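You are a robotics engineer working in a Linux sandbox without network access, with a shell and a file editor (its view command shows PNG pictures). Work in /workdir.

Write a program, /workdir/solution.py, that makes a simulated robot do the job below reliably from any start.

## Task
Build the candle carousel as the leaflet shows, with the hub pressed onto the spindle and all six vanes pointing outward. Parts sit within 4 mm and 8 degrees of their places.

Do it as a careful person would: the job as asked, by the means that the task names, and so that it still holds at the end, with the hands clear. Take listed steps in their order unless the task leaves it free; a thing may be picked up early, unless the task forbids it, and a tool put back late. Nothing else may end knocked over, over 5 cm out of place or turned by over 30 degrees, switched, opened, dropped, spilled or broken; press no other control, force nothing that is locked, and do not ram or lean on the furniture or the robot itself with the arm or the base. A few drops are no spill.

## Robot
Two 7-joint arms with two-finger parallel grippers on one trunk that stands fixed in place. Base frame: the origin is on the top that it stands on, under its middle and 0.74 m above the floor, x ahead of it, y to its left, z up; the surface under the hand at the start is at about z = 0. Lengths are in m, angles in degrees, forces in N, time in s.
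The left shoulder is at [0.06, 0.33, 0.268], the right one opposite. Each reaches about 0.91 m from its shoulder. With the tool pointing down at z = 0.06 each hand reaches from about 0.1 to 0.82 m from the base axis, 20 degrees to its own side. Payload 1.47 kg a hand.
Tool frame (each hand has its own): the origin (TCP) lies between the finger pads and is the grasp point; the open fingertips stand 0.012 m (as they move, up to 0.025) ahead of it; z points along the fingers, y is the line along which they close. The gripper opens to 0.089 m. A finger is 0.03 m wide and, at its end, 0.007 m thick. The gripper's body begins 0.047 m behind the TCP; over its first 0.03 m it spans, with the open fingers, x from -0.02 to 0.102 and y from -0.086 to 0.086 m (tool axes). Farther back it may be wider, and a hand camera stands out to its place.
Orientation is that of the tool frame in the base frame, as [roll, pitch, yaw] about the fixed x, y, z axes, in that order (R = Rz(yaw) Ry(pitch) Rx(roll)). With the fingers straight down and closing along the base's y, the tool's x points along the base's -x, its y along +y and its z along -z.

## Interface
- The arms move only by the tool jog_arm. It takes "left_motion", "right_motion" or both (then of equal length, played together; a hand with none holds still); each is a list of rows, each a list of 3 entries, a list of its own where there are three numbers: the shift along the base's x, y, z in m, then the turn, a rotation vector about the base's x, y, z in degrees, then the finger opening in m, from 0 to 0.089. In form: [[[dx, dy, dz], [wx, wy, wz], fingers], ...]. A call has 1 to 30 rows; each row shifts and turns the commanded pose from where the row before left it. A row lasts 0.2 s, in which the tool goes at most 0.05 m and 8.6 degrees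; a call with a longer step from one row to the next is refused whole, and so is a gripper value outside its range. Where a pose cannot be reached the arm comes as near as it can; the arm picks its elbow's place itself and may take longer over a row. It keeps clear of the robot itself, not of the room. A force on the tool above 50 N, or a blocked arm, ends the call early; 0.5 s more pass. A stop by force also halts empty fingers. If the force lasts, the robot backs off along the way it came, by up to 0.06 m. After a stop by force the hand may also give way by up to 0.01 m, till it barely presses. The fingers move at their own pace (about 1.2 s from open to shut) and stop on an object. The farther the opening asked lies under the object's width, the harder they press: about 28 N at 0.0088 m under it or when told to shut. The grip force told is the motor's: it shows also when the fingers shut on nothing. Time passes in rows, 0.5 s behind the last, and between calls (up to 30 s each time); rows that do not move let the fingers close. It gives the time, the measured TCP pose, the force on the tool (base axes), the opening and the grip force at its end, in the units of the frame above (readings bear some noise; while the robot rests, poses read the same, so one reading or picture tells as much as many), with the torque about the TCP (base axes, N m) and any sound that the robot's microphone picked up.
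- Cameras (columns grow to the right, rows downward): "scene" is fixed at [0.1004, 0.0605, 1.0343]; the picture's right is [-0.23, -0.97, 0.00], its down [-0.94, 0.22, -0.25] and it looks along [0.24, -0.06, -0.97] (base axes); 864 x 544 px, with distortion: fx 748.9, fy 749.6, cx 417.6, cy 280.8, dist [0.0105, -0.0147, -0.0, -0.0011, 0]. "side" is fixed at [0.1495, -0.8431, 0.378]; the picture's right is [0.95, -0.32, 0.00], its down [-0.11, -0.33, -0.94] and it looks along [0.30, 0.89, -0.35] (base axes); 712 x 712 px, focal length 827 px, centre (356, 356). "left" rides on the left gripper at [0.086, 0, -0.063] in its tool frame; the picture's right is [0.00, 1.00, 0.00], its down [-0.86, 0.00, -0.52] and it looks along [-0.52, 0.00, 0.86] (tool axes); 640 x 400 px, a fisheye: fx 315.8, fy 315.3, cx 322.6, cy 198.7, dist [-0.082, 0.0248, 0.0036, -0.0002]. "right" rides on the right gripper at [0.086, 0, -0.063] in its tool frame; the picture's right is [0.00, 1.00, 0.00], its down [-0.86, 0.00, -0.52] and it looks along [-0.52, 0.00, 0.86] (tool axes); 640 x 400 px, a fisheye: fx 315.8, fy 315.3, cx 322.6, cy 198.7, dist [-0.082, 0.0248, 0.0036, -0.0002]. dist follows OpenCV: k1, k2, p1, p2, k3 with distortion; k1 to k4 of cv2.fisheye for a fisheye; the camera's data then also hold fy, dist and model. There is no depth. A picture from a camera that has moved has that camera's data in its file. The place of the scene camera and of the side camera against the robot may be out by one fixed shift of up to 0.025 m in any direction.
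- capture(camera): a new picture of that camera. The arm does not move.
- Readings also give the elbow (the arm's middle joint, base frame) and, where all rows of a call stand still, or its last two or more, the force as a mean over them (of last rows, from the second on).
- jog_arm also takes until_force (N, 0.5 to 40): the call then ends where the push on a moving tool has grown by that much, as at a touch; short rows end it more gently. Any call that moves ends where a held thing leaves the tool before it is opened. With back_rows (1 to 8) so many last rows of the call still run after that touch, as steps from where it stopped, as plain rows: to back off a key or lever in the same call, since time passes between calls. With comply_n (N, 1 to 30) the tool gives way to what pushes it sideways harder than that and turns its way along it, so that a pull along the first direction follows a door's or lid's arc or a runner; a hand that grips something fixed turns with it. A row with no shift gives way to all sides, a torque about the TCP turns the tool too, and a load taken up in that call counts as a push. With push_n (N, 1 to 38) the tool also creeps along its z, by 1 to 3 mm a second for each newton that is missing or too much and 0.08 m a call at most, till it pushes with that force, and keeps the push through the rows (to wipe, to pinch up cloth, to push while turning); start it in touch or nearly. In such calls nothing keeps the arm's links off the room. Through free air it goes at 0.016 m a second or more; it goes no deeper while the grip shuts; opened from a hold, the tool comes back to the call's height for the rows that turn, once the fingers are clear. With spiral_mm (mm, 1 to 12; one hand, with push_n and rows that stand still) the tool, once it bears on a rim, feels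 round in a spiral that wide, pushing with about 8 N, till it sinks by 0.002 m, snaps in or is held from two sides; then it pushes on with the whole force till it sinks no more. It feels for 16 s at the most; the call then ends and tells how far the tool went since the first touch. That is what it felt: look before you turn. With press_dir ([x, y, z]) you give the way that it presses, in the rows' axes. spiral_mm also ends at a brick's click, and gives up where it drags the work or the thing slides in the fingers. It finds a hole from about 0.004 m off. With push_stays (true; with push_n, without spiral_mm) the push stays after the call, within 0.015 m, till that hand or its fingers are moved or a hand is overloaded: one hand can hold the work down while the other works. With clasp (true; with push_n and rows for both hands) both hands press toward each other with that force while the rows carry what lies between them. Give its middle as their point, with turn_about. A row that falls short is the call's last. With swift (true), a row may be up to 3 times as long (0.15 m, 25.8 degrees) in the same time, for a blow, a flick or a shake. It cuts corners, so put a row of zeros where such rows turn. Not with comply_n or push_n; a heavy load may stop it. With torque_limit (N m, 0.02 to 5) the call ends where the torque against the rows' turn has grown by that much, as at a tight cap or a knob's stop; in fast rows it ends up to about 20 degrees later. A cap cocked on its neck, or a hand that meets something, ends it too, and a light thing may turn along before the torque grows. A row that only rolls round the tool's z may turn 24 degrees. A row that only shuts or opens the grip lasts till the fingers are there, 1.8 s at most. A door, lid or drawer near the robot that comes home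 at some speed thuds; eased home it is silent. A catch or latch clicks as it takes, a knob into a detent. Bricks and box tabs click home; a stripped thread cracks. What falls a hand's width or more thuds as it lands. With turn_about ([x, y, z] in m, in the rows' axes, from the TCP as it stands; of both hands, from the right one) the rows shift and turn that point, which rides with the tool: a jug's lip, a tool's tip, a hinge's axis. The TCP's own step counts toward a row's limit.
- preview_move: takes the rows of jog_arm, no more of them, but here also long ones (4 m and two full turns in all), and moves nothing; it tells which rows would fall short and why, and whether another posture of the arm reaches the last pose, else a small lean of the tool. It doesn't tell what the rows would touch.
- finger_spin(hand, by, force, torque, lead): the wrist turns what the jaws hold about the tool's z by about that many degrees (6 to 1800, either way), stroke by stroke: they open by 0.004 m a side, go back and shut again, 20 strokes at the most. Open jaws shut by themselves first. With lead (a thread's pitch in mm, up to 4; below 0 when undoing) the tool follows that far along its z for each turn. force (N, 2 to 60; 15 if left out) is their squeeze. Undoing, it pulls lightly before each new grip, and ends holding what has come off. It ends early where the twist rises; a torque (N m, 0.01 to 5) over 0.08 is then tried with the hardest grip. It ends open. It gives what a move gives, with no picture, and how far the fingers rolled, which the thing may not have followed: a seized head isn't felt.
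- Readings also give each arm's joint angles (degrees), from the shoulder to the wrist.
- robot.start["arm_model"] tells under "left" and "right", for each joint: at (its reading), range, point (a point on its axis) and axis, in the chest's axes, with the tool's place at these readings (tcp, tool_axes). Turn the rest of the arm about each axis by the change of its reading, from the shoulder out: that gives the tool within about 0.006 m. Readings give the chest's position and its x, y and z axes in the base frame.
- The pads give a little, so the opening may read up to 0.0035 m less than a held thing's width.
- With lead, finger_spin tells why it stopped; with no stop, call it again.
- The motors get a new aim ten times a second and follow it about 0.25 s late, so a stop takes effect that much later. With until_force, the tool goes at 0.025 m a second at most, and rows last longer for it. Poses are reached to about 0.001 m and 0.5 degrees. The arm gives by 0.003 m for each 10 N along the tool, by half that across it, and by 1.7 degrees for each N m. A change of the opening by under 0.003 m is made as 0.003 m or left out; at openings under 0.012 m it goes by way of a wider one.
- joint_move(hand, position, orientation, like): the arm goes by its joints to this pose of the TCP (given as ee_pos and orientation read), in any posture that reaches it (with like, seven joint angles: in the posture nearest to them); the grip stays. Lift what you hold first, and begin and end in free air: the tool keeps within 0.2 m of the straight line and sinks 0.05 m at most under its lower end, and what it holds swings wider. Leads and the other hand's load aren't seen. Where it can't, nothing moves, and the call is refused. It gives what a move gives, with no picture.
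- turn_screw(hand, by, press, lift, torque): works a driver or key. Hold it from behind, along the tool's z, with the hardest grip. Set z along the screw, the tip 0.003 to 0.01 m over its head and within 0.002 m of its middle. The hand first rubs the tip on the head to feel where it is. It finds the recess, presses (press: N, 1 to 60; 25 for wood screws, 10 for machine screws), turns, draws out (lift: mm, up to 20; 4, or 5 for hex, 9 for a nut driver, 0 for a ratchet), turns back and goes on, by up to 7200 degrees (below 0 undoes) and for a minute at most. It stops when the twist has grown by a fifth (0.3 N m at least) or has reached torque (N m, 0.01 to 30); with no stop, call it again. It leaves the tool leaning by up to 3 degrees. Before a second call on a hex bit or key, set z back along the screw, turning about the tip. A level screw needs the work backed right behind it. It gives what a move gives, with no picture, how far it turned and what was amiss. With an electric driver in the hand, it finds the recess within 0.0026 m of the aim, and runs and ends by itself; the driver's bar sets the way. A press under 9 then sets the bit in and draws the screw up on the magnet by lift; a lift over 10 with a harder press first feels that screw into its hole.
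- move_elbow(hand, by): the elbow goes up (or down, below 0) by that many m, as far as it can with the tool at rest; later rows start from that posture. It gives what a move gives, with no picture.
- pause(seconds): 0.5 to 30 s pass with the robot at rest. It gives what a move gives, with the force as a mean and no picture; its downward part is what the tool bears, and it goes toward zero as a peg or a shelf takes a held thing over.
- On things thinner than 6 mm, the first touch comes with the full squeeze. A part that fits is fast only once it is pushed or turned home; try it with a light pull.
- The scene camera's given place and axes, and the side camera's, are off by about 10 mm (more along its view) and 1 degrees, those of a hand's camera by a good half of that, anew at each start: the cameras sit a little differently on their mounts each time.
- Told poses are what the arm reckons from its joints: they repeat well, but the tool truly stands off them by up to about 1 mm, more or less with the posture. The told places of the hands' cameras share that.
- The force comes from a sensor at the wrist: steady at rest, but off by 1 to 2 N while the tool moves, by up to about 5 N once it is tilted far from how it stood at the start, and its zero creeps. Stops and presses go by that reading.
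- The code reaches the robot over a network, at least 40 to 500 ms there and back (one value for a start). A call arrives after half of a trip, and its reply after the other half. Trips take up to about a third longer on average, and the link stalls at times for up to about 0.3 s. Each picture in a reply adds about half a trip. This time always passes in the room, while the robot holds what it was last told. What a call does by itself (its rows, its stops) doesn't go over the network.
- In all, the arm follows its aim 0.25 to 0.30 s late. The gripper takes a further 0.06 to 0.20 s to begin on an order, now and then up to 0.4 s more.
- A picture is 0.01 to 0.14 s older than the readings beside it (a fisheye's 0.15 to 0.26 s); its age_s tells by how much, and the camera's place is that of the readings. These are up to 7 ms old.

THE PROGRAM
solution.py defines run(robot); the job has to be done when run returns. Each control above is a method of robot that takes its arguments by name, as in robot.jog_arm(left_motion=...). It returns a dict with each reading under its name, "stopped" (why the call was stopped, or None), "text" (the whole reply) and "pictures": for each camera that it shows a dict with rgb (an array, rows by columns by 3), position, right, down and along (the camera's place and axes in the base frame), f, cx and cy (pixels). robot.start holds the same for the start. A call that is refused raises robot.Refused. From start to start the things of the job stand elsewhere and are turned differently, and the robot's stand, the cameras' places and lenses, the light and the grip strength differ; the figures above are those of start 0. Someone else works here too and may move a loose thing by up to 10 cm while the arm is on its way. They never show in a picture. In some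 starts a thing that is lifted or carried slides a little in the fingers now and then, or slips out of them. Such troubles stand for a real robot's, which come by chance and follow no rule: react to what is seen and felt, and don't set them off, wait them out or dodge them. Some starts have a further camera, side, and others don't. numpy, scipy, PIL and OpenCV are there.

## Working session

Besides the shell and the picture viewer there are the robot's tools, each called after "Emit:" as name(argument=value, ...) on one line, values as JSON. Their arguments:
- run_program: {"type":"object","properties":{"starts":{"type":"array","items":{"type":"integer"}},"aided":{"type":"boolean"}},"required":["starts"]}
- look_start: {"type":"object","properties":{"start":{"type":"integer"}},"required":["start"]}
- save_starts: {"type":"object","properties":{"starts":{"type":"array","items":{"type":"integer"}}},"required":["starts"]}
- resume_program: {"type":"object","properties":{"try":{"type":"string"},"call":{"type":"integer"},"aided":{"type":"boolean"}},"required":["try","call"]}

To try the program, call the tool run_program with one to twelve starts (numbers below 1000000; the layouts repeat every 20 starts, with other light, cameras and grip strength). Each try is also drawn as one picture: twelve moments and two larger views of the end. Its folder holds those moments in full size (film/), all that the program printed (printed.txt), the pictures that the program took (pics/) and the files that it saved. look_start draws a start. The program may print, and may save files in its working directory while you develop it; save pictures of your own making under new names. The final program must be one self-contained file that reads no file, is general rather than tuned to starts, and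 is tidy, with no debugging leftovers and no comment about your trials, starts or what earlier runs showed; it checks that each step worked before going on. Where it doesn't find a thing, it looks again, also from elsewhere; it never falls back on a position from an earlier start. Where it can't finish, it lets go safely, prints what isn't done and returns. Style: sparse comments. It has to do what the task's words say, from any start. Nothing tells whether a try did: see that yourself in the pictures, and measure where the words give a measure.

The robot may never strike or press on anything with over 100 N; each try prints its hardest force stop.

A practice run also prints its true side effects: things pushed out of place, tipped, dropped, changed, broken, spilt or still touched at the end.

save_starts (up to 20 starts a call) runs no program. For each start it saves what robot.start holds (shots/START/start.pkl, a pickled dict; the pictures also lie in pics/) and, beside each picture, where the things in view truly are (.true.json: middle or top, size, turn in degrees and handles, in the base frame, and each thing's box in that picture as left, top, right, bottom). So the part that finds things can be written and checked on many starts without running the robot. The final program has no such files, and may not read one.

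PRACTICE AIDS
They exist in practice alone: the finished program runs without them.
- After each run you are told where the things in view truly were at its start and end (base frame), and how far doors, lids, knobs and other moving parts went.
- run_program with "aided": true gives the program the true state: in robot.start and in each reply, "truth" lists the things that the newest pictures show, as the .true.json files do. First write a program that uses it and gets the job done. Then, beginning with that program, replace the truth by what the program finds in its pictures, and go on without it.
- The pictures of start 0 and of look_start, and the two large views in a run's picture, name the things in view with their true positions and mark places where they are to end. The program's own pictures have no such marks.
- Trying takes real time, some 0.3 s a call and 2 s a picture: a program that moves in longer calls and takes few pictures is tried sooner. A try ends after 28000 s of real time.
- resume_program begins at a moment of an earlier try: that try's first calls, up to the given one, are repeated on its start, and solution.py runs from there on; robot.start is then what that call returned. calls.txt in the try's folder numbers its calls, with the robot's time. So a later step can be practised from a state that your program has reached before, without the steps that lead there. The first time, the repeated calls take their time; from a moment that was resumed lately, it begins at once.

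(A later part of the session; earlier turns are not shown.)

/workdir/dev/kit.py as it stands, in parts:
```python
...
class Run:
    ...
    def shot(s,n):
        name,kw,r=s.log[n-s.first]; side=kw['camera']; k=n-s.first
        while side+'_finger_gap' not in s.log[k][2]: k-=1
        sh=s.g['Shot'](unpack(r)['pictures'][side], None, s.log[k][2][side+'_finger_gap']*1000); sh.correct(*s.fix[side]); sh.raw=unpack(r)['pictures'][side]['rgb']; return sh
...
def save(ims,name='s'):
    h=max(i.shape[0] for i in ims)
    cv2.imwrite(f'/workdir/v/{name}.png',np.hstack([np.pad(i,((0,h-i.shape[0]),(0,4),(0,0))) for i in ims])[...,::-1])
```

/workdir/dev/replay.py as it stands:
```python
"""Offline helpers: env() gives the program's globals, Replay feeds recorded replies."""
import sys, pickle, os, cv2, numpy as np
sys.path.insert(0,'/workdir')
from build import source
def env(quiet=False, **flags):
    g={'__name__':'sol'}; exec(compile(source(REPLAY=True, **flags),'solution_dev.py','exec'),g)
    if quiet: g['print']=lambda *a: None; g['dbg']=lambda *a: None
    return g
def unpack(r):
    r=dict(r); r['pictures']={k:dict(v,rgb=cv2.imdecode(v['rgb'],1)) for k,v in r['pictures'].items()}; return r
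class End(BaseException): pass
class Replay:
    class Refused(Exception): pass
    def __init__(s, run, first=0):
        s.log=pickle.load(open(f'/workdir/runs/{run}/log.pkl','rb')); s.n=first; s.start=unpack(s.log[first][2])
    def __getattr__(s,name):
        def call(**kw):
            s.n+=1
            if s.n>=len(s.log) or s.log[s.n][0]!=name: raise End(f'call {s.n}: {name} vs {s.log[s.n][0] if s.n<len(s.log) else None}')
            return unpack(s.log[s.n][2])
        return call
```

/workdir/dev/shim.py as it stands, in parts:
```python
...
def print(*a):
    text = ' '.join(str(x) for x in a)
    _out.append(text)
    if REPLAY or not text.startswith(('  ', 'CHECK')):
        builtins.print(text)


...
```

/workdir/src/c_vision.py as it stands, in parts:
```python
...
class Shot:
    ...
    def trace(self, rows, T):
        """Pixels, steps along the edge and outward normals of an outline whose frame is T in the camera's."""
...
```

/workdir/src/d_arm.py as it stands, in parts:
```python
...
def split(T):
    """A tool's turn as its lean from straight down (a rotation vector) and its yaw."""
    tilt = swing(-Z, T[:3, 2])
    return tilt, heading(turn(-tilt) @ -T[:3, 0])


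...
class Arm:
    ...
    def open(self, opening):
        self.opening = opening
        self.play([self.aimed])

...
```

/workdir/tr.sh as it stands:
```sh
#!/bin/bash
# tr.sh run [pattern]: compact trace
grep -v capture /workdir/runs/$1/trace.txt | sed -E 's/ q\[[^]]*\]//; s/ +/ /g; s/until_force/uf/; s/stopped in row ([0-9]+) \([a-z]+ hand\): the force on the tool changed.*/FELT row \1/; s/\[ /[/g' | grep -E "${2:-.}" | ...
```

```bash
cd /workdir; W=190 ./tr.sh 030_start173 | grep -n -B14 -A3 "Setback" | cut -c1-200 | grep -v "seated pillar\|seated spindle"; grep -c "leant" runs/030_*/trace.txt
```

```text
225- #233 t384 jog l 26r p[268.3 -69.3 315.6] o[-179.8 19.8 -150.1] F[0.4 -0.1 0.3] gap 88.8/0 e0.56 
226- #236 t388 jog l 16r p[391. 481. 359.5] o[179.9 -0.1 -50.1] F[0. -0.4 -0.1] gap 88.8/0 e0.54 
227- #237 t389 mov l 0r {'hand': 'left', 'by': 0.3} p[391.1 480. 358.6] o[179.9 0. -50.2] F[0. -0.3 0.1] gap 88.8/0 e0.55 left hand out of reach, approached as far as the arm can: row 1
228- #239 t393 jog r 15r p[281.5 41.7 316.2] o[179.9 20. 134.8] F[0.2 0. 0. ] gap 88.8/0 e0.56 
229- #242 t399 jog r 25r p[411.6 -89. 316.3] o[-179.9 20.1 -45. ] F[0.4 -0.1 -0.2] gap 88.8/0 e0.57 
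230- base: score 0.65 n 467 x [1.26 0.03 0. 0.05 0.04 0.31] [347.99 -23.07 0. ] yaw -87.8 lean [0.05 0.04] 
234- seated bridge: score 0.63 n 120 x [0.21 -0.11 0.02 0.09 -0.29 0.18] [348.32 -23.32 166.02] yaw 92.3 lean [0.14 -0.25] [0.21 -0.11 0.02 0.09 -0.29 0.18] 
235- seated taper: score 0.71 n 74 x [-0.56 0.19 3.48 -1.58 0.08 0. ] [407.58 -78.64 25.39] yaw -12.7 lean [-1.53 0.12] [-0.56 0.19 3.48 -1.58 0.08 -0. ] 
236- seated taper: score 0.85 n 132 x [0.37 -0.16 -0.74 -0.31 -0.1 0. ] [404.12 36.9 21.27] yaw 62.1 lean [-0.26 -0.06] [0.37 -0.16 -0.74 -0.31 -0.1 0. ] 
237- seated taper: score 0.83 n 105 x [-0.25 -0.07 -0.79 0.02 -0.48 0. ] [287.62 32.59 21.3 ] yaw -102.6 lean [0.07 -0.43] [-0.25 -0.07 -0.79 0.02 -0.48 -0. ] 
238- seated taper: score 0.80 n 109 x [-0.26 0.64 -0.51 -0.29 0.1 0. ] [292. -82.58 21.48] yaw -73.1 lean [-0.25 0.14] [-0.26 0.64 -0.51 -0.29 0.1 -0. ] 
239:Setback: a taper is missing
240- #244 t402 jog r 4r p[411.1 -88.9 360.2] o[-179.9 20. -44.9] F[0.3 -0.1 -0.1] gap 88.8/0 e0.56 
241- #246 t404 jog r 7r p[304.8 -30.3 333.1] o[-180. -7.1 -80.2] F[0.2 -0.2 0.1] gap 88.8/0 e0.56 
242- #249 t407 jog r 10r p[348.7 -212.3 326.1] o[179.8 0.2 -9.9] F[0. 0. 0.] gap 88.8/0 e0.54 
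--
402- held vane: score 0.90 n 43 x [-0.15 -0.17 0.09 -0.1 -0.42 -0.27] 
403- hub: score 0.79 n 58 x [0.95 0.72 -0.36 0.15 0.07 0.18] [349.7 -23.8 202.36] yaw 76.8 lean [0.02 0.3 ] 
404- #419 t652 jog r 2r p[322.2 0.7 272.9] o[179.7 -0.1 -43.3] F[0.2 0. 0. ] gap 9.9/28 e0.42 
405- #420 t653 jog r 2r p[322.2 0.4 269.6] o[179.7 -0.1 -43.3] F[0.4 -0.1 0. ] gap 9.9/28 e0.42 
406- #421 t657 jog r 15r {'uf': 10} p[322.4 1.6 252.9] o[-179.7 0.1 -43.7] F[-0.5 0.6 9.2] gap 9.9/28 e0.41 
407- inserted vane 0 0 [0.22 0.63 -0.09 0.34 -0.32 -0.21] [-0.5 0.6 9.2] 
408- #422 t658 jog r 1r p[322.4 1.7 252.9] o[-179.7 0.1 -43.7] F[0.4 0. 0.1] gap 22.8/0 e0.41 
409- #423 t660 jog r 5r p[322.4 0.4 302.5] o[-180. 0.3 -43.7] F[0.3 0. -0.1] gap 22.8/0 e0.44 
410- seated vane: score 0.89 n 66 x [0.24 0.13 0.84 -1.62 -1.35 -0.03] [336.2 -10.68 227.28] yaw 136.8 lean [-1.6 -1.05] [0.24 0.13 0.84 -1.62 -1.35 -0.03] 
411-CHECKPOINT 425
412- plan vane left cost 3.08 [273.83 -185.85 55.47] yaw 90.4 lean [22.63 -1.27] [359.83 18.34 254.82] yaw -103.0 lean [-19.45 4.84]
413- #427 t665 jog r 14r p[389. -480. 359.5] o[-179.9 -0.1 50.2] F[0.3 0. 0.2] gap 22.8/0 e0.56 
414- #431 t674 jog l 30r p[290.4 -120.2 269.1] o[178.9 -22.6 34.2] F[0.5 0.3 0. ] gap 22.8/0 e0.52 
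415- #432 t676 jog l 8r p[273.4 -186. 121.8] o[178.8 -22.5 34.2] F[0.5 0.2 -0.1] gap 22.8/0 e0.49 left hand out of reach, approached as far as the arm can: row 7 (row 7: the arm would meet the o
416:Setback: the left arm fell short
417- #433 t680 jog l 13r p[273.3 -185.4 359.2] o[178.7 -22.5 34.2] F[0.4 0.1 -0.1] gap 22.8/0 e0.51 
418- #435 t684 jog l 18r p[390.8 479.4 359.7] o[179.7 -0.3 -50. ] F[0.2 0.1 -0.3] gap 22.8/0 e0.34 
419- #436 t686 mov l 0r {'hand': 'left', 'by': 0.3} p[390.7 478.3 358.9] o[179.7 -0.2 -50. ] F[0.2 0.1 -0.2] gap 22.8/0 e0.55 left hand out of reach, approached as far as the arm can: row 1
runs/030_start172/trace.txt:0
runs/030_start173/trace.txt:0
runs/030_start174/trace.txt:0
runs/030_start175/trace.txt:0
runs/030_start176/trace.txt:0
runs/030_start177/trace.txt:0
runs/030_start178/trace.txt:0
runs/030_start179/trace.txt:0
```

```bash
cd /workdir; W=150 ./tr.sh 030_start178 "Setback|vane|wheel|hub|bridge|lay out|snap" | grep -v "^ #" | awk '/Setback: a vane is not on/{f=1} {a[NR]=$0} END{for(i=1;i<=NR;i++) if(a[i]~/Setback: a vane is not on/){s=i;break}; for(i=s-26;i<=NR&&i<s+75;i++) print a[i]}' | sed -E 's/ x \[[^]]*\]//' | cut -c1-150
```

```text
 plan vane right cost 2.84 [397.59 -322.46 51.78] yaw 89.9 lean [2.34 -0.12] [286.24 6.81 252.06] yaw -38.3 lean [-0.41 0.13]
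 vane: score 0.87 n 52 [397.87 -301.7 28.17] yaw -89.8 lean [2.26 0.33] 
 vane: score 0.87 n 115 [397.2 -302.47 26.96] yaw -89.8 lean [2.41 0.33] 
 held vane: score 0.83 n 40 
 hub: score 0.75 n 43 [315.48 -18.73 202.9 ] yaw 22.1 lean [-0.53 0.13] 
 inserted vane 0 0 [0.55 0.38 0.09 -0.01 -0.02 -0.12] [0.3 0.1 0.8] 
 seated vane: score 0.78 n 61 [300.24 -6.74 227.57] yaw 141.9 lean [-2.27 -1.43] [-0.3 0.11 0.74 -1.74 -1.57 -0.2
 plan vane right cost 4.34 [273.02 -328. 54.86] yaw 90.2 lean [22.42 -0.71] [355.72 -1.94 255.16] yaw -158.0 lean [-8.04 18.67]
 vane: score 0.81 n 34 [273.88 -301.88 28.3 ] yaw -90.6 lean [1.58 -0.52] 
 vane: score 0.87 n 92 [273.96 -302.5 27.97] yaw -90.1 lean [2.51 -0.63] 
 held vane: score 0.88 n 36 
 hub: score 0.80 n 36 [314.55 -18.4 202.55] yaw 21.4 lean [-0.76 0.11] 
 inserted vane 0 0 [1.25 0.25 5.55 0.39 -0.37 -0.13] [0.8 0.1 0.5] 
 slid vane: score 0.86 n 25 
 hub: score 0.38 n 13 [314.82 -17.84 202.46] yaw 27.2 lean [-0.79 0.12] 
 inserted vane 0 0 [4.45 -1.95 2.75 -0.93 2.9 -6.16] [2. 0.5 14. ] 
 seated vane: score 0.78 n 45 [332.78 -11.21 225.96] yaw 21.4 lean [2.56 0.85] [1.02 -2.4 -0.34 3.3 0.81 -5.81] 
 seated bridge: score 0.56 n 72 [314.46 -17.53 165.83] yaw -77.4 lean [0.65 -0.33] [0.26 0.46 -0.28 0.63 -0.38 0.4
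 wheel -4 [0.46 0.77 -0. ] [0.26 0.25 0.21 0.17 0.12 0.07 0.08 0.08 0.09 0.22 0.57 0.86 1.33 1.45 0.94 0.37 0.16 0.16 0.18 0.16 0.15 0.14 0.13 0.13 0.
 seated hub: score 0.34 n 103 [315.23 -17.29 202.32] yaw 23.5 lean [0.29 0.32] [1. 0.71 -0.78 0.28 0.27 -0. ] 
 seated vane: score 0.79 n 230 [334.4 -10.5 230.1] yaw 21.2 lean [-2.41 3.44] [2.22 -0.75 3.01 -2.48 3.34 -1.97] 
 seated vane: score 0.87 n 253 [318.54 2.01 226.51] yaw 80.8 lean [-2.74 -0.1 ] [1.57 0.38 -0.6 -2.75 -0.21 -2.38
 seated vane: score 0.88 n 249 [300.48 -4.97 226.55] yaw 141.1 lean [-1.3 -1.79] [0.98 0.88 -0.58 -1.28 -1.87 -2
 seated vane: score 0.79 n 230 [297.13 -24.12 227.06] yaw -158.8 lean [0.83 -1.94] [-0.12 0.6 -0.06 0.85 -1.98 -2
 seated vane: score 0.89 n 255 [312.48 -36.75 226.65] yaw -99.2 lean [2.52 0.86] [0.02 -0.65 -0.46 2.49 0.85 -2.3
 seated vane: score 0.76 n 214 [331.46 -30.18 226.56] yaw -38.6 lean [-0.27 3.59] [1.53 -1.56 -0.53 -0.34 3.53 -
Setback: a vane is not on its seat
 seated bridge: score 0.55 n 69 [314.43 -17.67 166.02] yaw -77.3 lean [0.52 -0.37] [0.37 0.33 0.01 0.54 -0.38 0.5 ]
 wheel 0 [0.16 0.58 -0. ] [0.2 0.22 0.22 0.21 0.17 0.12 0.1 0.07 0.09 0.1 0.11 0.28 0.62 0.98 1.4 1.51 0.94 0.41 0.15 0.16 0.18 0.16 0.15 0.14 0.13 0.
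 seated hub: score 0.34 n 103 [315.01 -17.49 202.39] yaw 27.0 lean [0.03 0.42] [0.94 0.49 -0.63 0.06 0.41 -0. ] 
 seated vane: score 0.77 n 223 [334.13 -10.56 230.21] yaw 21.2 lean [-2.53 3.42] [2.44 -0.68 3.21 -2.57 3.36 -2.0
 seated vane: score 0.87 n 252 [318.41 1.92 226.63] yaw 81.0 lean [-2.83 -0.03] [1.95 0.44 -0.37 -2.81 -0.1 -2.29
 seated vane: score 0.91 n 258 [300.15 -4.98 226.98] yaw 141.0 lean [-1.67 -1.8 ] [1.14 1.04 -0.03 -1.61 -1.84 -
 seated vane: score 0.79 n 229 [297.04 -24.14 227.09] yaw -158.9 lean [0.8 -2.01] [0.27 0.75 0.07 0.86 -2.01 -2.17
 seated vane: score 0.87 n 249 [312.24 -36.68 226.72] yaw -98.9 lean [2.41 0.69] [0.25 -0.42 -0.3 2.42 0.72 -2.16]
 seated vane: score 0.76 n 214 [331.37 -30.05 226.83] yaw -38.6 lean [-0.28 3.66] [1.92 -1.29 -0.18 -0.32 3.64 -
 trace vane: score 0.83 n 253 [334.57 -10.42 230.3 ] yaw 21.2 lean [-2.61 3.38] 
 tracked vane: score 0.84 n 194 [334.67 -10.33 230.24] yaw 21.1 lean [-2.53 3.29] 
 plan vane left cost 2.27 [358.93 -0.36 256.98] yaw -159.4 lean [-9.69 21.97] [354.02 -0.28 255.5 ] yaw -156.8 lean [-7.92 18.39]
 vane: score 0.86 n 44 [333.39 -10.34 230.49] yaw 20.9 lean [-0.47 4.24] 
 vane: score 0.85 n 94 [333.33 -10.29 230.51] yaw 20.9 lean [0.75 4.38] 
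 held vane: score 0.67 n 29 
 hub: score 0.24 n 10 [312.24 -18.11 203.44] yaw 33.0 lean [-0.01 -0.07] 
Setback: the hub is not where it was
 held vane: score 0.60 n 26 
 inserted vane 0 0 [1.23 -0.77 25.84 -0.07 0.07 -0.25] [-0.2 0. -1.3] 
 held vane: score 0.56 n 24 
 inserted vane 0 0 [1.09 0.16 0.03 -0.13 -0.07 0. ] [0.8 0.4 7.9] 
 vane: score 0.74 n 139 [333.49 -11.2 229.42] yaw 20.7 lean [-4.06 2.48] 
 seated bridge: score 0.41 n 73 [314.08 -17.89 165.69] yaw -77.5 lean [0.86 -0.33] [-0.01 0.19 -0.17 0.8 -0.38 0.2
 wheel 0 [0.33 0.54 0. ] [0.2 0.23 0.23 0.2 0.17 0.15 0.11 0.08 0.06 0.08 0.09 0.28 0.63 1.01 1.43 1.48 0.84 0.31 0.17 0.19 0.21 0.19 0.16 0.13 0.11 0
 seated hub: score 0.33 n 85 [314.74 -18.3 202.17] yaw 18.5 lean [-0. -0.14] [0.62 -0.18 -0.69 -0.05 -0.19 -0. 
 seated vane: score 0.81 n 159 [333.57 -11.17 229.42] yaw 20.6 lean [-4.27 2.25] [1.65 -1.08 2.57 -4.37 2.1 -2.55]
 seated vane: score 0.81 n 230 [317.98 0.94 226.59] yaw 80.3 lean [-2.49 -0.14] [1.27 -0.33 -0.29 -2.54 -0.26 -
 seated vane: score 0.89 n 250 [299.95 -6.04 226.65] yaw 140.6 lean [-1.3 -1.81] [0.7 0.19 -0.24 -1.31 -1.89 -2.6
 seated vane: score 0.78 n 228 [296.2 -25.02 226.95] yaw -159.3 lean [0.71 -2.21] [-0.81 0.08 0.08 0.71 -2.25 -2.
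 seated vane: score 0.75 n 212 [311.91 -37.52 226.44] yaw -99.9 lean [2.57 0.83] [-0.33 -1.05 -0.41 2.5 0.84 -3.1
 trace bridge: score 0.53 n 181 [335.29 -306. 13.65] yaw 0.3 lean [-18.83 -0.05] 
 tracked bridge: score 0.34 n 106 [335.59 -301.03 13.89] yaw 0.1 lean [2.7 0.34] 
 trace bridge: score 0.53 n 173 [334.92 -163.14 11.92] yaw -179.9 lean [-17.62 0.13] 
 tracked bridge: score 0.49 n 138 [335.22 -158.42 14.18] yaw -180.0 lean [3.97 -0.22] 
Setback: a bridge is not in sight
 vane: score 0.85 n 100 [333.68 -12.09 230.77] yaw 20.7 lean [-3.15 2.96] 
 seated bridge: score 0.51 n 62 [313.84 -17.82 165.96] yaw -77.2 lean [0.75 -0.21] [0.09 0.18 -0.47 0.75 -0.24 0.6
 wheel -2 [0.58 0.35 -0. ] [0.21 0.24 0.24 0.23 0.19 0.16 0.12 0.08 0.06 0.08 0.1 0.27 0.6 0.95 1.36 1.35 0.86 0.33 0.19 0.19 0.2 0.19 0.18 0.16 0.13 
 seated hub: score 0.38 n 100 [314.31 -18.51 202.43] yaw 24.6 lean [-0.16 0.52] [0.54 -0.51 -1.01 -0.16 0.5 -0. ]
 seated vane: score 0.76 n 150 [333.16 -11.16 229.69] yaw 20.6 lean [-3.65 2.55] [1.09 -0.37 2.26 -3.66 2.51 -0.5
 seated vane: score 0.81 n 230 [317.96 0.66 226.85] yaw 80.4 lean [-2.65 -0.25] [0.7 -0.47 -0.59 -2.64 -0.29 -0.
 seated vane: score 0.89 n 255 [299.71 -6.14 226.85] yaw 140.6 lean [-1.42 -1.7 ] [0.16 -0.4 -0.59 -1.41 -1.73 -
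 seated vane: score 0.79 n 230 [296.34 -24.96 227.22] yaw -159.3 lean [0.94 -2.12] [-0.3 -0.44 -0.23 0.96 -2.13 
 seated vane: score 0.83 n 235 [311.7 -37.47 226.64] yaw -99.6 lean [2.66 -0.04] [0.26 -1.04 -0.8 2.66 -0.04 -0.7
 plan vane right cost 7.30 [352.28 -4.14 255.34] yaw -159.3 lean [-3.15 2.96] [343.59 -41.15 253.33] yaw 141.2 lean [-0. 0.02]
 lay out vane left cost 5.14 [354.65 -3.22 255.77] yaw 20.7 lean [-3.15 2.96] [328.87 257.08 40.97] yaw -90.0 lean [10.29 25.15] [317.68 282.28 21.4 ]
 lay out vane left cost 5.19 [359.75 -1.18 258.5 ] yaw -158.8 lean [2.21 -11.05] [250.18 251.35 42.71] yaw 96.3 lean [-5.14 24.13] [237.68 282.28 21.4
 lay out vane right cost 5.46 [354.65 -3.22 255.77] yaw 20.7 lean [-3.15 2.96] [240.85 180.77 40.97] yaw 120.0 lean [3.66 -26.92] [263.15 164.55 21.4 
 lay out vane right cost 6.19 [359.75 -1.18 258.5 ] yaw 21.2 lean [2.21 -11.05] [195.27 174.49 42.71] yaw -23.7 lean [-23.47 7.61] [162.22 179.13 21.4
Setback: no hand could bring the vane to its place as it lay
 vane: score 0.92 n 103 [333.64 -11.03 229.08] yaw 20.5 lean [-2.32 2.69] 
 seated bridge: score 0.59 n 69 [313.93 -18.09 165.67] yaw -77.0 lean [0.44 -0. ] [0.06 0.04 -0.3 0.46 -0.05 0.71] 
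 wheel 2 [0.39 0.19 -0. ] [0.16 0.19 0.22 0.22 0.2 0.17 0.12 0.08 0.06 0.06 0.08 0.1 0.33 0.69 1.06 1.47 1.53 0.92 0.37 0.21 0.21 0.21 0.19 0.16 0.14 
 seated hub: score 0.49 n 117 [314.31 -18.61 202.26] yaw 23.3 lean [-0.23 0.71] [0.41 -0.5 -0.71 -0.21 0.66 -0. ] 
 seated vane: score 0.75 n 115 [333.07 -11.21 229.57] yaw 20.6 lean [-3.61 2.78] [1.01 -0.19 3.56 -3.46 1.99 -2.5
 seated vane: score 0.80 n 226 [317.86 0.62 226.68] yaw 80.4 lean [-2.63 -0.18] [1.03 0.27 0.52 -2.41 -0.95 -2.8 
 seated vane: score 0.86 n 244 [299.34 -6.33 226.72] yaw 140.4 lean [-1.79 -1.34] [-0.04 0.82 0.32 -1.54 -2.1 -2.
 seated vane: score 0.82 n 239 [296.18 -25.22 226.97] yaw -159.4 lean [1.09 -2.12] [-0.97 0.8 0.47 1.35 -2.81 -2.6
 seated vane: score 0.81 n 229 [311.64 -37.65 226.5 ] yaw -99.3 lean [2.97 0.83] [-0.73 -0.26 0.14 3.16 0.19 -2.5
 seated vane: score 0.67 n 186 [330.93 -31.49 226.61] yaw -38.8 lean [0.15 3.33] [1.1 -1.61 0.49 0.31 2.63 -2.07] 
 plan vane left cost 3.67 [357.71 -1.39 256.12] yaw -160.0 lean [-9.27 21.45] [354.73 -1.3 254.19] yaw -156.7 lean [-8.13 19.08]
 vane: score 0.84 n 49 [332.71 -11.21 230.01] yaw 20.6 lean [-1.5 3.4] 
 vane: score 0.86 n 104 [332.56 -10.97 229. ] yaw 20.5 lean [-1.38 2.64] 
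 held vane: score 0.65 n 28 
 hub: score 0.53 n 24 [313.69 -19.12 203.07] yaw 21.0 lean [-0.06 0.07] 
 inserted vane 0 0 [2.23 -0.85 -0.97 -0.14 -0.08 0.23] [0.6 0.3 7.8] 
 seated vane: score 0.96 n 71 [331.82 -11.5 227.16] yaw 20.3 lean [-0.03 2.76] [0.36 0.79 0.12 0.02 2.69 -0.71] 
 seated bridge: score 0.58 n 63 [314.03 -18.03 165.43] yaw -77.5 lean [1.06 -0.61] [0.15 0.25 -0.41 1.07 -0.58 0.2
 wheel 0 [0.79 0.59 0. ] [0.18 0.2 0.23 0.23 0.22 0.18 0.16 0.12 0.07 0.07 0.1 0.22 0.43 0.73 1.07 1.53 1.51 1.01 0.35 0.24 0.25 0.26 0.23 0.2 0.17 0.
 seated hub: score 0.32 n 97 [314.83 -18.57 201.9 ] yaw 27.1 lean [0.6 -1.22] [0.97 -0.3 -0.94 0.61 -1.19 0. ] 
 seated vane: score 0.74 n 218 [333.49 -11.75 226.71] yaw 20.7 lean [-2.49 1.93] [1.11 -0.85 -0.15 -2.48 1.95 -0
 seated vane: score 0.78 n 221 [318.14 0.95 226.73] yaw 80.1 lean [-2.55 -0.19] [0.51 -0.13 -0.12 -2.54 -0.18 -
 seated vane: score 0.82 n 235 [299.83 -6.08 227.04] yaw 140.2 lean [-2.76 -0.89] [-0.05 -0.36 0.21 -2.74 -0.88
 seated vane: score 0.73 n 213 [296.61 -25.09 226.97] yaw -159.6 lean [0.6 -2.19] [-0.29 -0.61 0.13 0.62 -2.16 -
```

```bash
cd /workdir; grep -h "fell short\|would meet" runs/030_start173/trace.txt | sed -E 's/.*left hand out/left hand out/' | cut -c1-300; cat > dev/t32.py <<'EOF'
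import glob,re,sys,numpy as np
rows=[]
for f in sorted(sum((glob.glob(f'/workdir/runs/{r}_*/trace.txt') for r in sys.argv[1:]),[])):
    plan=None
    for l in open(f):
        if 'plan vane' in l:
            plan=l; first=True
        if 'inserted vane' in l and plan and first:
            first=False
            v=[np.array(x.split(),float) for x in re.findall(r'\[([^\]]*)\]',l)]
            p=[np.array(x.split(),float) for x in re.findall(r'\[([^\]]*)\]',plan)]
            rows.append((f.split('/')[-2],plan.split()[2],np.linalg.norm(p[3]),v[0],v[1],p[2],float(plan.split()[4])))
for t in (0,10,20):
  for s in ('left','right'):
    r=[x for x in rows if abs(x[2]-t)<5 and x[1]==s]
    if r: print(t,s,len(r),np.percentile([x[3][2] for x in r],[0,10,50,90,100]).round(1))
for x in rows:
    if x[3][2]>1.5: print(x[0],x[1],round(x[2]),x[3],x[4],x[5],x[6])
EOF
python3 dev/t32.py 020 021 022 023 024 027 028 029 030
```

```text
left hand out of reach, approached as far as the arm can: row 7 (row 7: the arm would meet the other arm; short by 0.011 m and 0.0 degrees)
Setback: the left arm fell short
  #483 preview left hand would fall short: row 21 (row 21: the arm would meet the other arm; short by 0.014 m and 0.0 degrees; no clear posture reaches the last pose from here; it does with the tool turned by [11.0,
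  #484 preview left hand would fall short: row 21 (row 21: the arm would meet the other arm; short by 0.015 m and 0.0 degrees; no clear posture reaches the last pose from here; it does with the tool turned by [11.0,
  #485 preview left hand would fall short: row 12 (row 12: the arm would meet the other arm; short by 0.014 m and 0.0 degrees; no clear posture reaches the last pose from here; it does with the tool turned by [11.0,
  #486 preview left hand would fall short: row 21 (row 21: the arm would meet the other arm; short by 0.014 m and 0.0 degrees; no clear posture reaches the last pose from here; it does with the tool turned by [11.0,
  #487 preview left hand would fall short: row 12 (row 12: the arm would meet the other arm; short by 0.014 m and 0.0 degrees; no clear posture reaches the last pose from here; it does with the tool turned by [11.0,
  #488 preview left hand would fall short: row 19 (row 19: the arm would meet the other arm; short by 0.011 m and 0.0 degrees; no clear posture reaches the last pose from here; it does with the tool turned by [11.0,
  #489 preview left hand would fall short: row 19 (row 19: the arm would meet the other arm; short by 0.014 m and 0.0 degrees; no clear posture reaches the last pose from here; it does with the tool turned by [11.0,
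  #490 preview left hand would fall short: row 22 (row 22: the arm would meet the other arm; short by 0.014 m and 0.0 degrees; no clear posture reaches the last pose from here; it does with the tool turned by [11.0,
0 right 75 [-0.8 -0.6  0.1  0.6  2.1]
10 left 9 [-0.7 -0.7  0.4  0.6  0.7]
10 right 25 [-0.4 -0.4  0.1  0.8  1.4]
20 left 16 [-1.  -0.2  0.7  1.8 25.8]
20 right 70 [-1.  -0.1  0.7  1.6  7.2]
021_start147 right 20 [ 0.26  0.25  1.61 -0.19 -0.65  0.22] [0.2 0.5 1. ] [346.43  21.36 255.45] 4.25
023_start160 right 19 [ 0.53  0.69  2.73  0.27 -0.29  0.28] [-0.2  0.1  1.3] [346.21 -35.21 254.73] 0.95
023_start160 right 1 [ 1.42  0.25  2.13 -0.11 -0.11  0.04] [0.3 0.  0.2] [413.03 -53.65 251.09] 1.33
023_start161 right 19 [-0.01  1.09  1.61 -0.03 -0.3   0.25] [-0.4 -0.8  0.9] [287.78 -34.   254.72] 0.94
024_start148 right 20 [ 0.94  1.04  1.87  0.1   0.15 -0.15] [ 0.6 -0.5  1.1] [393.33   5.37 253.66] 0.93
024_start148 left 20 [ 0.28 -0.58  1.58 -0.11 -0.2  -0.04] [0.  0.3 1.3] [341.53 -49.69 254.2 ] 3.03
024_start150 left 20 [-1.01 -1.17  2.   -0.42 -0.48 -0.14] [-0.2  0.6  0.6] [272.41  -1.36 253.94] 3.52
028_start166 right 19 [-0.39 -0.04  7.23 -0.03  0.26 -0.02] [ 0.5 -0.1  0. ] [277.14 -31.48 255.02] 0.76
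030_start177 right 20 [ 0.56  1.05  1.66  0.15 -0.45  0.16] [-0.7 -0.4  1.7] [305.75 -17.84 255.52] 0.53
030_start178 right 20 [ 1.25  0.25  5.55  0.39 -0.37 -0.13] [0.8 0.1 0.5] [355.72  -1.94 255.16] 4.34
030_start178 left 20 [ 1.23 -0.77 25.84 -0.07  0.07 -0.25] [-0.2  0.  -1.3] [ 3.5402e+02 -2.8000e-01  2.5550e+02] 2.27
030_start179 right 20 [ 0.4   1.35  1.65 -0.03 -0.22 -0.18] [ 0.2 -0.2  0.6] [382.86  25.46 254.31] 4.26
```

```bash
cd /workdir; W=230 ./tr.sh 030_start178 | awk '/plan vane right cost 4.34/{f=1} f{print; if(++n>26) exit}'; ls runs/030_start178/fits | grep -E "^4[0-3][0-9]"
```

```text
 plan vane right cost 4.34 [273.02 -328. 54.86] yaw 90.2 lean [22.42 -0.71] [355.72 -1.94 255.16] yaw -158.0 lean [-8.04 18.67]
 #403 t667 jog r 30r p[347.1 -186.5 279.2] o[179.1 -22.7 132.4] F[0.3 0.5 -0.8] gap 22.7/0 e0.56 
 #404 t669 jog r 7r p[272.1 -328.5 109.3] o[179.2 -22.7 132.3] F[0.5 0.8 -0.5] gap 22.7/0 e0.55 
 vane: score 0.81 n 34 x [0.47 0.64 0.3 -0.92 -0.5 -0.52] [273.88 -301.88 28.3 ] yaw -90.6 lean [1.58 -0.52] 
 #406 t672 jog r 8r p[271.9 -326.8 96.3] o[179.4 -21.5 89.6] F[0.6 1.1 -0.4] gap 22.7/0 e0.53 
 #407 t674 jog r 9r {'uf': 8} p[272.9 -326.9 56.1] o[179.4 -21.5 89.7] F[0.7 1.2 -0.8] gap 22.7/0 e0.55 
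 vane: score 0.87 n 92 x [0.09 -0.63 -0.03 0.01 -0.63 0.56] [273.96 -302.5 27.97] yaw -90.1 lean [2.51 -0.63] 
 #409 t676 jog r 1r p[272.8 -326.9 56.1] o[179.4 -21.5 89.7] F[0.3 1.3 -0.6] gap 9.9/28 e0.55 
 #410 t678 jog r 4r p[272.8 -327.2 86.1] o[179.4 -21.5 89.7] F[0.7 1.5 -0.5] gap 9.9/28 e0.53 
 #412 t684 jog r 24r p[354.7 -2.2 310.8] o[-179.8 -19.2 -158. ] F[-0.2 -0.7 -0.4] gap 9.9/28 e0.55 
 held vane: score 0.88 n 36 x [0.15 -0.16 -0.08 0.24 0.14 -0.25] 
 hub: score 0.80 n 36 x [-0.94 0.33 0.09 -0.01 -0.06 -0.68] [314.55 -18.4 202.55] yaw 21.4 lean [-0.76 0.11] 
 #414 t685 jog r 2r p[353.4 -2.8 275.2] o[-179.7 -19.1 -159.1] F[0.2 -0.4 0. ] gap 9.9/28 e0.55 
 #415 t686 jog r 2r p[354.3 -3. 272.5] o[-179.7 -19.1 -159.1] F[0.2 -0.3 -0.2] gap 9.9/28 e0.55 
 #416 t690 jog r 15r {'uf': 10} p[354.9 -2.5 260.8] o[-179.9 -18.6 -159. ] F[0.8 0.1 0.5] gap 9.9/27 e0.55 FELT row 13
 inserted vane 0 0 [1.25 0.25 5.55 0.39 -0.37 -0.13] [0.8 0.1 0.5] 
 slid vane: score 0.86 n 25 x [0.33 -0.06 1.61 0.07 3.46 -0.14] 
 hub: score 0.38 n 13 x [0.27 0.56 -0. -0.02 0.04 5.79] [314.82 -17.84 202.46] yaw 27.2 lean [-0.79 0.12] 
 #418 t692 jog r 6r {'uf': 15.0} p[355.6 -0.6 259.9] o[-179.8 -18.9 -159.1] F[2. 0.5 14. ] gap 9.9/28 e0.55 
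 inserted vane 0 0 [4.45 -1.95 2.75 -0.93 2.9 -6.16] [2. 0.5 14. ] 
 #419 t694 jog r 1r p[355.4 -0.5 259.8] o[-179.8 -18.8 -159. ] F[0.2 -0.2 0.2] gap 22.7/0 e0.55 
 #420 t696 jog r 5r p[354.1 -2.9 307.6] o[-179.5 -19.3 -159.1] F[0. -0.4 -0.3] gap 22.7/0 e0.55 
 seated vane: score 0.78 n 45 x [1.02 -2.4 -0.34 3.3 0.81 -5.81] [332.78 -11.21 225.96] yaw 21.4 lean [2.56 0.85] [1.02 -2.4 -0.34 3.3 0.81 -5.81] 
CHECKPOINT 422
 #424 t700 jog r 11r p[248.2 46.8 315.8] o[-180. 20.2 135.4] F[0.2 1. 0. ] gap 88.8/0 e0.56 
 #427 t706 jog r 25r p[378.5 -83.4 314.9] o[-179.9 20. -44.9] F[0.2 0.7 -0.4] gap 88.8/0 e0.57 
 #430 t711 jog r 14r p[389.9 -480.1 359.3] o[-179.8 -0.1 50. ] F[0.2 0.7 0. ] gap 88.8/0 e0.56 
405_vane.jpg
408_vane.jpg
413_held_vane.jpg
413_hub.jpg
417_hub.jpg
417_slid_vane.jpg
421_seated_vane.jpg
436_base.jpg
436_seated_bridge.jpg
436_seated_hub.jpg
436_seated_pillar.jpg
436_seated_spindle.jpg
436_seated_taper.jpg
436_seated_vane.jpg
```

```bash
cd /workdir; W=230 ./tr.sh 028_start166 | grep -B7 -A9 "inserted vane 0 0 \[-0.39" | cut -c1-170; cd dev; cat > t33.py <<'EOF'
from kit import *
g=env(True); R=Run(g,'030_start178')
ims=[cv2.resize(R.shot(n).raw[90:400,150:500],None,fx=1.6,fy=1.6,interpolation=cv2.INTER_CUBIC) for n in (413,417,421)]
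save(ims)
EOF
python3 t33.py
```

```text
 #508 t974 jog r 5r p[333.2 -186.5 85.5] o[178.6 -22.7 90.6] F[0.7 0.2 -0.9] gap 10.0/26 e0.56 
 #510 t979 jog r 18r p[277.6 -30.9 294.6] o[-179.8 -19.6 20.7] F[0.6 0.1 -0.5] gap 10.0/26 e0.41 
 held vane: score 0.77 n 33 x [0.67 -0.01 0.7 -0.02 0.26 0.01] TRUE[-0.4 -0.1 1.9] yaw -159.0 tilt 3
 hub: score 0.86 n 100 x [-0.22 -0.22 -0.05 -0.23 -0. 0.15] [316.82 -16.4 202. ] yaw 20.9 lean [-0.26 0.65] TRUE[-1. -0.3 -0.5] yaw -99.0 tilt 0
 #512 t981 jog r 2r p[276.6 -31.6 275.9] o[180. -19.6 20.8] F[1. 0.1 -0.4] gap 10.0/26 e0.41 
 #513 t982 jog r 2r p[277. -32.8 272.7] o[180. -19.6 20.8] F[0.7 0.4 -0.6] gap 10.0/26 e0.41 
 #514 t986 jog r 15r {'uf': 10} p[276.1 -32.1 263. ] o[-179.9 -19.1 20.8] F[0.5 -0.1 0. ] gap 10.0/26 e0.41 FELT row 12
 inserted vane 0 0 [-0.39 -0.04 7.23 -0.03 0.26 -0.02] [0.5 -0.1 0. ] TRUE[-1.2 -0.5 5.5] yaw -159.0 tilt 6
 slid vane: score 0.83 n 24 x [-0.37 -0.08 4.74 0.07 0.05 -0.15] TRUE[-1.9 -0.6 1.6] yaw -159.0 tilt 6
 hub: score 0.90 n 97 x [0.75 0.38 0.05 -0.04 -0.09 -0.03] [317.56 -16.02 202.1 ] yaw 20.9 lean [-0.07 0.56] TRUE[-1.2 0. -0.4] yaw -99.0 tilt 0
 #516 t988 jog r 6r {'uf': 15.0} p[275.6 -30.6 262.7] o[-179.8 -19.4 20.9] F[-2.7 -0.9 13.6] gap 10.0/26 e0.41 
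 inserted vane 0 0 [-2.15 1.24 2.93 -0.04 0.39 0.28] [-2.7 -0.9 13.6] TRUE[-2.3 -1. 1.2] yaw -159.0 tilt 6
 #517 t990 jog r 1r p[276.1 -30.9 262.9] o[-179.8 -19.3 20.9] F[0.2 0. -0.2] gap 22.8/0 e0.41 
 #518 t992 jog r 5r p[276.4 -32.1 309.5] o[-179.7 -19.3 20.9] F[0.7 0.2 -0.9] gap 22.8/0 e0.42 
 seated vane: score 0.79 n 52 x [-1.48 -0.97 1.54 -1.7 -2.71 0.17] [298.56 -23.73 227.83] yaw -159.0 lean [-1.77 -2.15] [-1.48 -0.97 1.54 -1.7 -2.71 0.17] TRUE[0.6 -0.2 -
CHECKPOINT 520
 plan vane left cost 1.97 [271.05 -185.82 54.86] yaw 89.9 lean [22.45 -0.76] [324.96 26.8 254.48] yaw -98.9 lean [-19.82 3.72]
```

View /workdir/v/s.png

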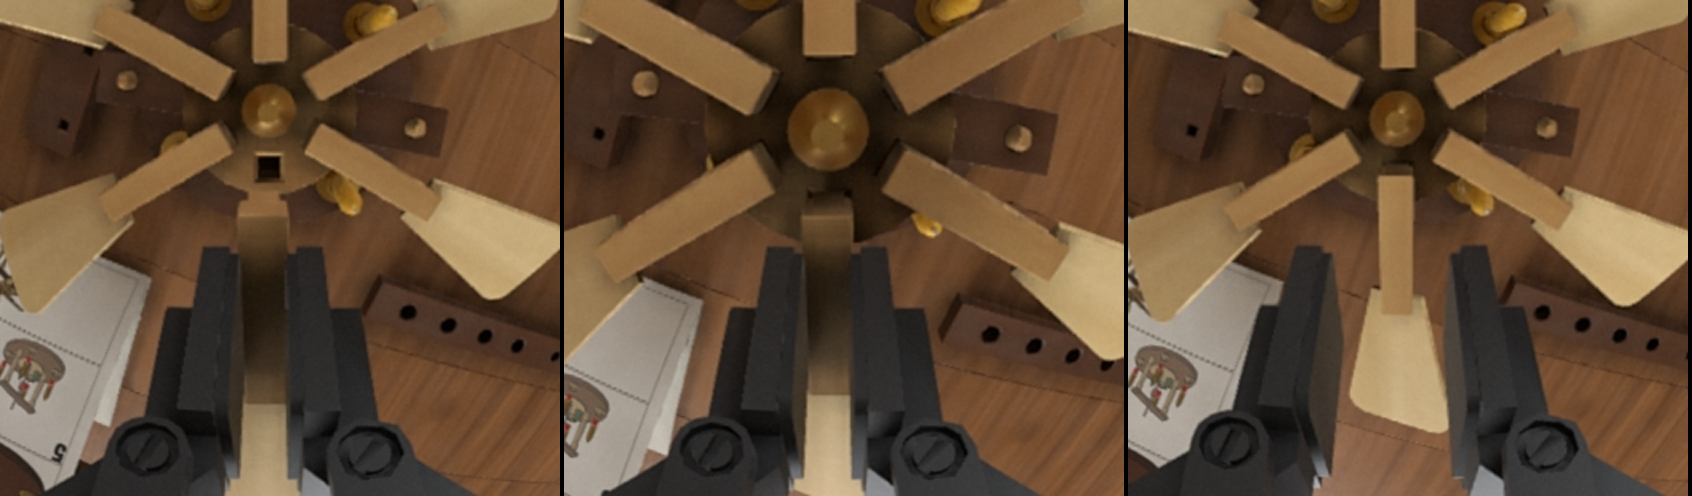

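```bash
cd /workdir; cat > dev/t34.py <<'EOF'
import glob,re,sys,numpy as np
for kind in ('vane','taper'):
  rows=[]
  for f in sorted(sum((glob.glob(f'/workdir/runs/{r}_*/trace.txt') for r in sys.argv[1:]),[])):
    multi=False
    for l in open(f):
        if 'seated bridge' in l or 'seated pillar' in l: multi=True
        if l.startswith('  #'): multi=False
        if f'seated {kind}' in l and multi:
            v=[np.array(x.split(),float) for x in re.findall(r'\[([^\]]*)\]',l)]
            sc=float(l.split()[3])
            if sc>0.4: rows.append((f.split('/')[-2],*v[3],sc))
  a=np.array([r[1:] for r in rows]); print(kind,len(a)); print(np.percentile(a[:,2],[0,1,10,50,90,98,99,100]).round(1), np.percentile(np.linalg.norm(a[:,3:6],axis=1),[50,90,99,100]).round(1), np.percentile(np.linalg.norm(a[:,:2],axis=1),[50,90,99,100]).round(1))
  print([(r[0],r[3]) for r in rows if r[3]>(1.2 if kind=='vane' else 2.7)])
EOF
python3 dev/t34.py 021 022 023 024 027 028 029 030
```

```text
vane 276
[-1.5 -1.1 -0.6 -0.1  0.7  2.4  3.3  5.8] [3.4 4.  4.9 6.5] [1.2 2.2 3.1 3.6]
[('021_start146', np.float64(1.35)), ('023_start159', np.float64(1.66)), ('028_start166', np.float64(5.83)), ('028_start166', np.float64(5.83)), ('030_start178', np.float64(3.01)), ('030_start178', np.float64(3.21)), ('030_start178', np.float64(2.57)), ('030_start178', np.float64(2.26)), ('030_start178', np.float64(3.56))]
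taper 480
[-4.1 -3.5 -2.3 -0.4  1.2  1.9  2.3  5.1] [0.7 1.3 1.8 2.8] [0.4 0.9 1.3 2.1]
[('029_start167', np.float64(4.85)), ('029_start167', np.float64(5.07)), ('030_start173', np.float64(3.48))]
```

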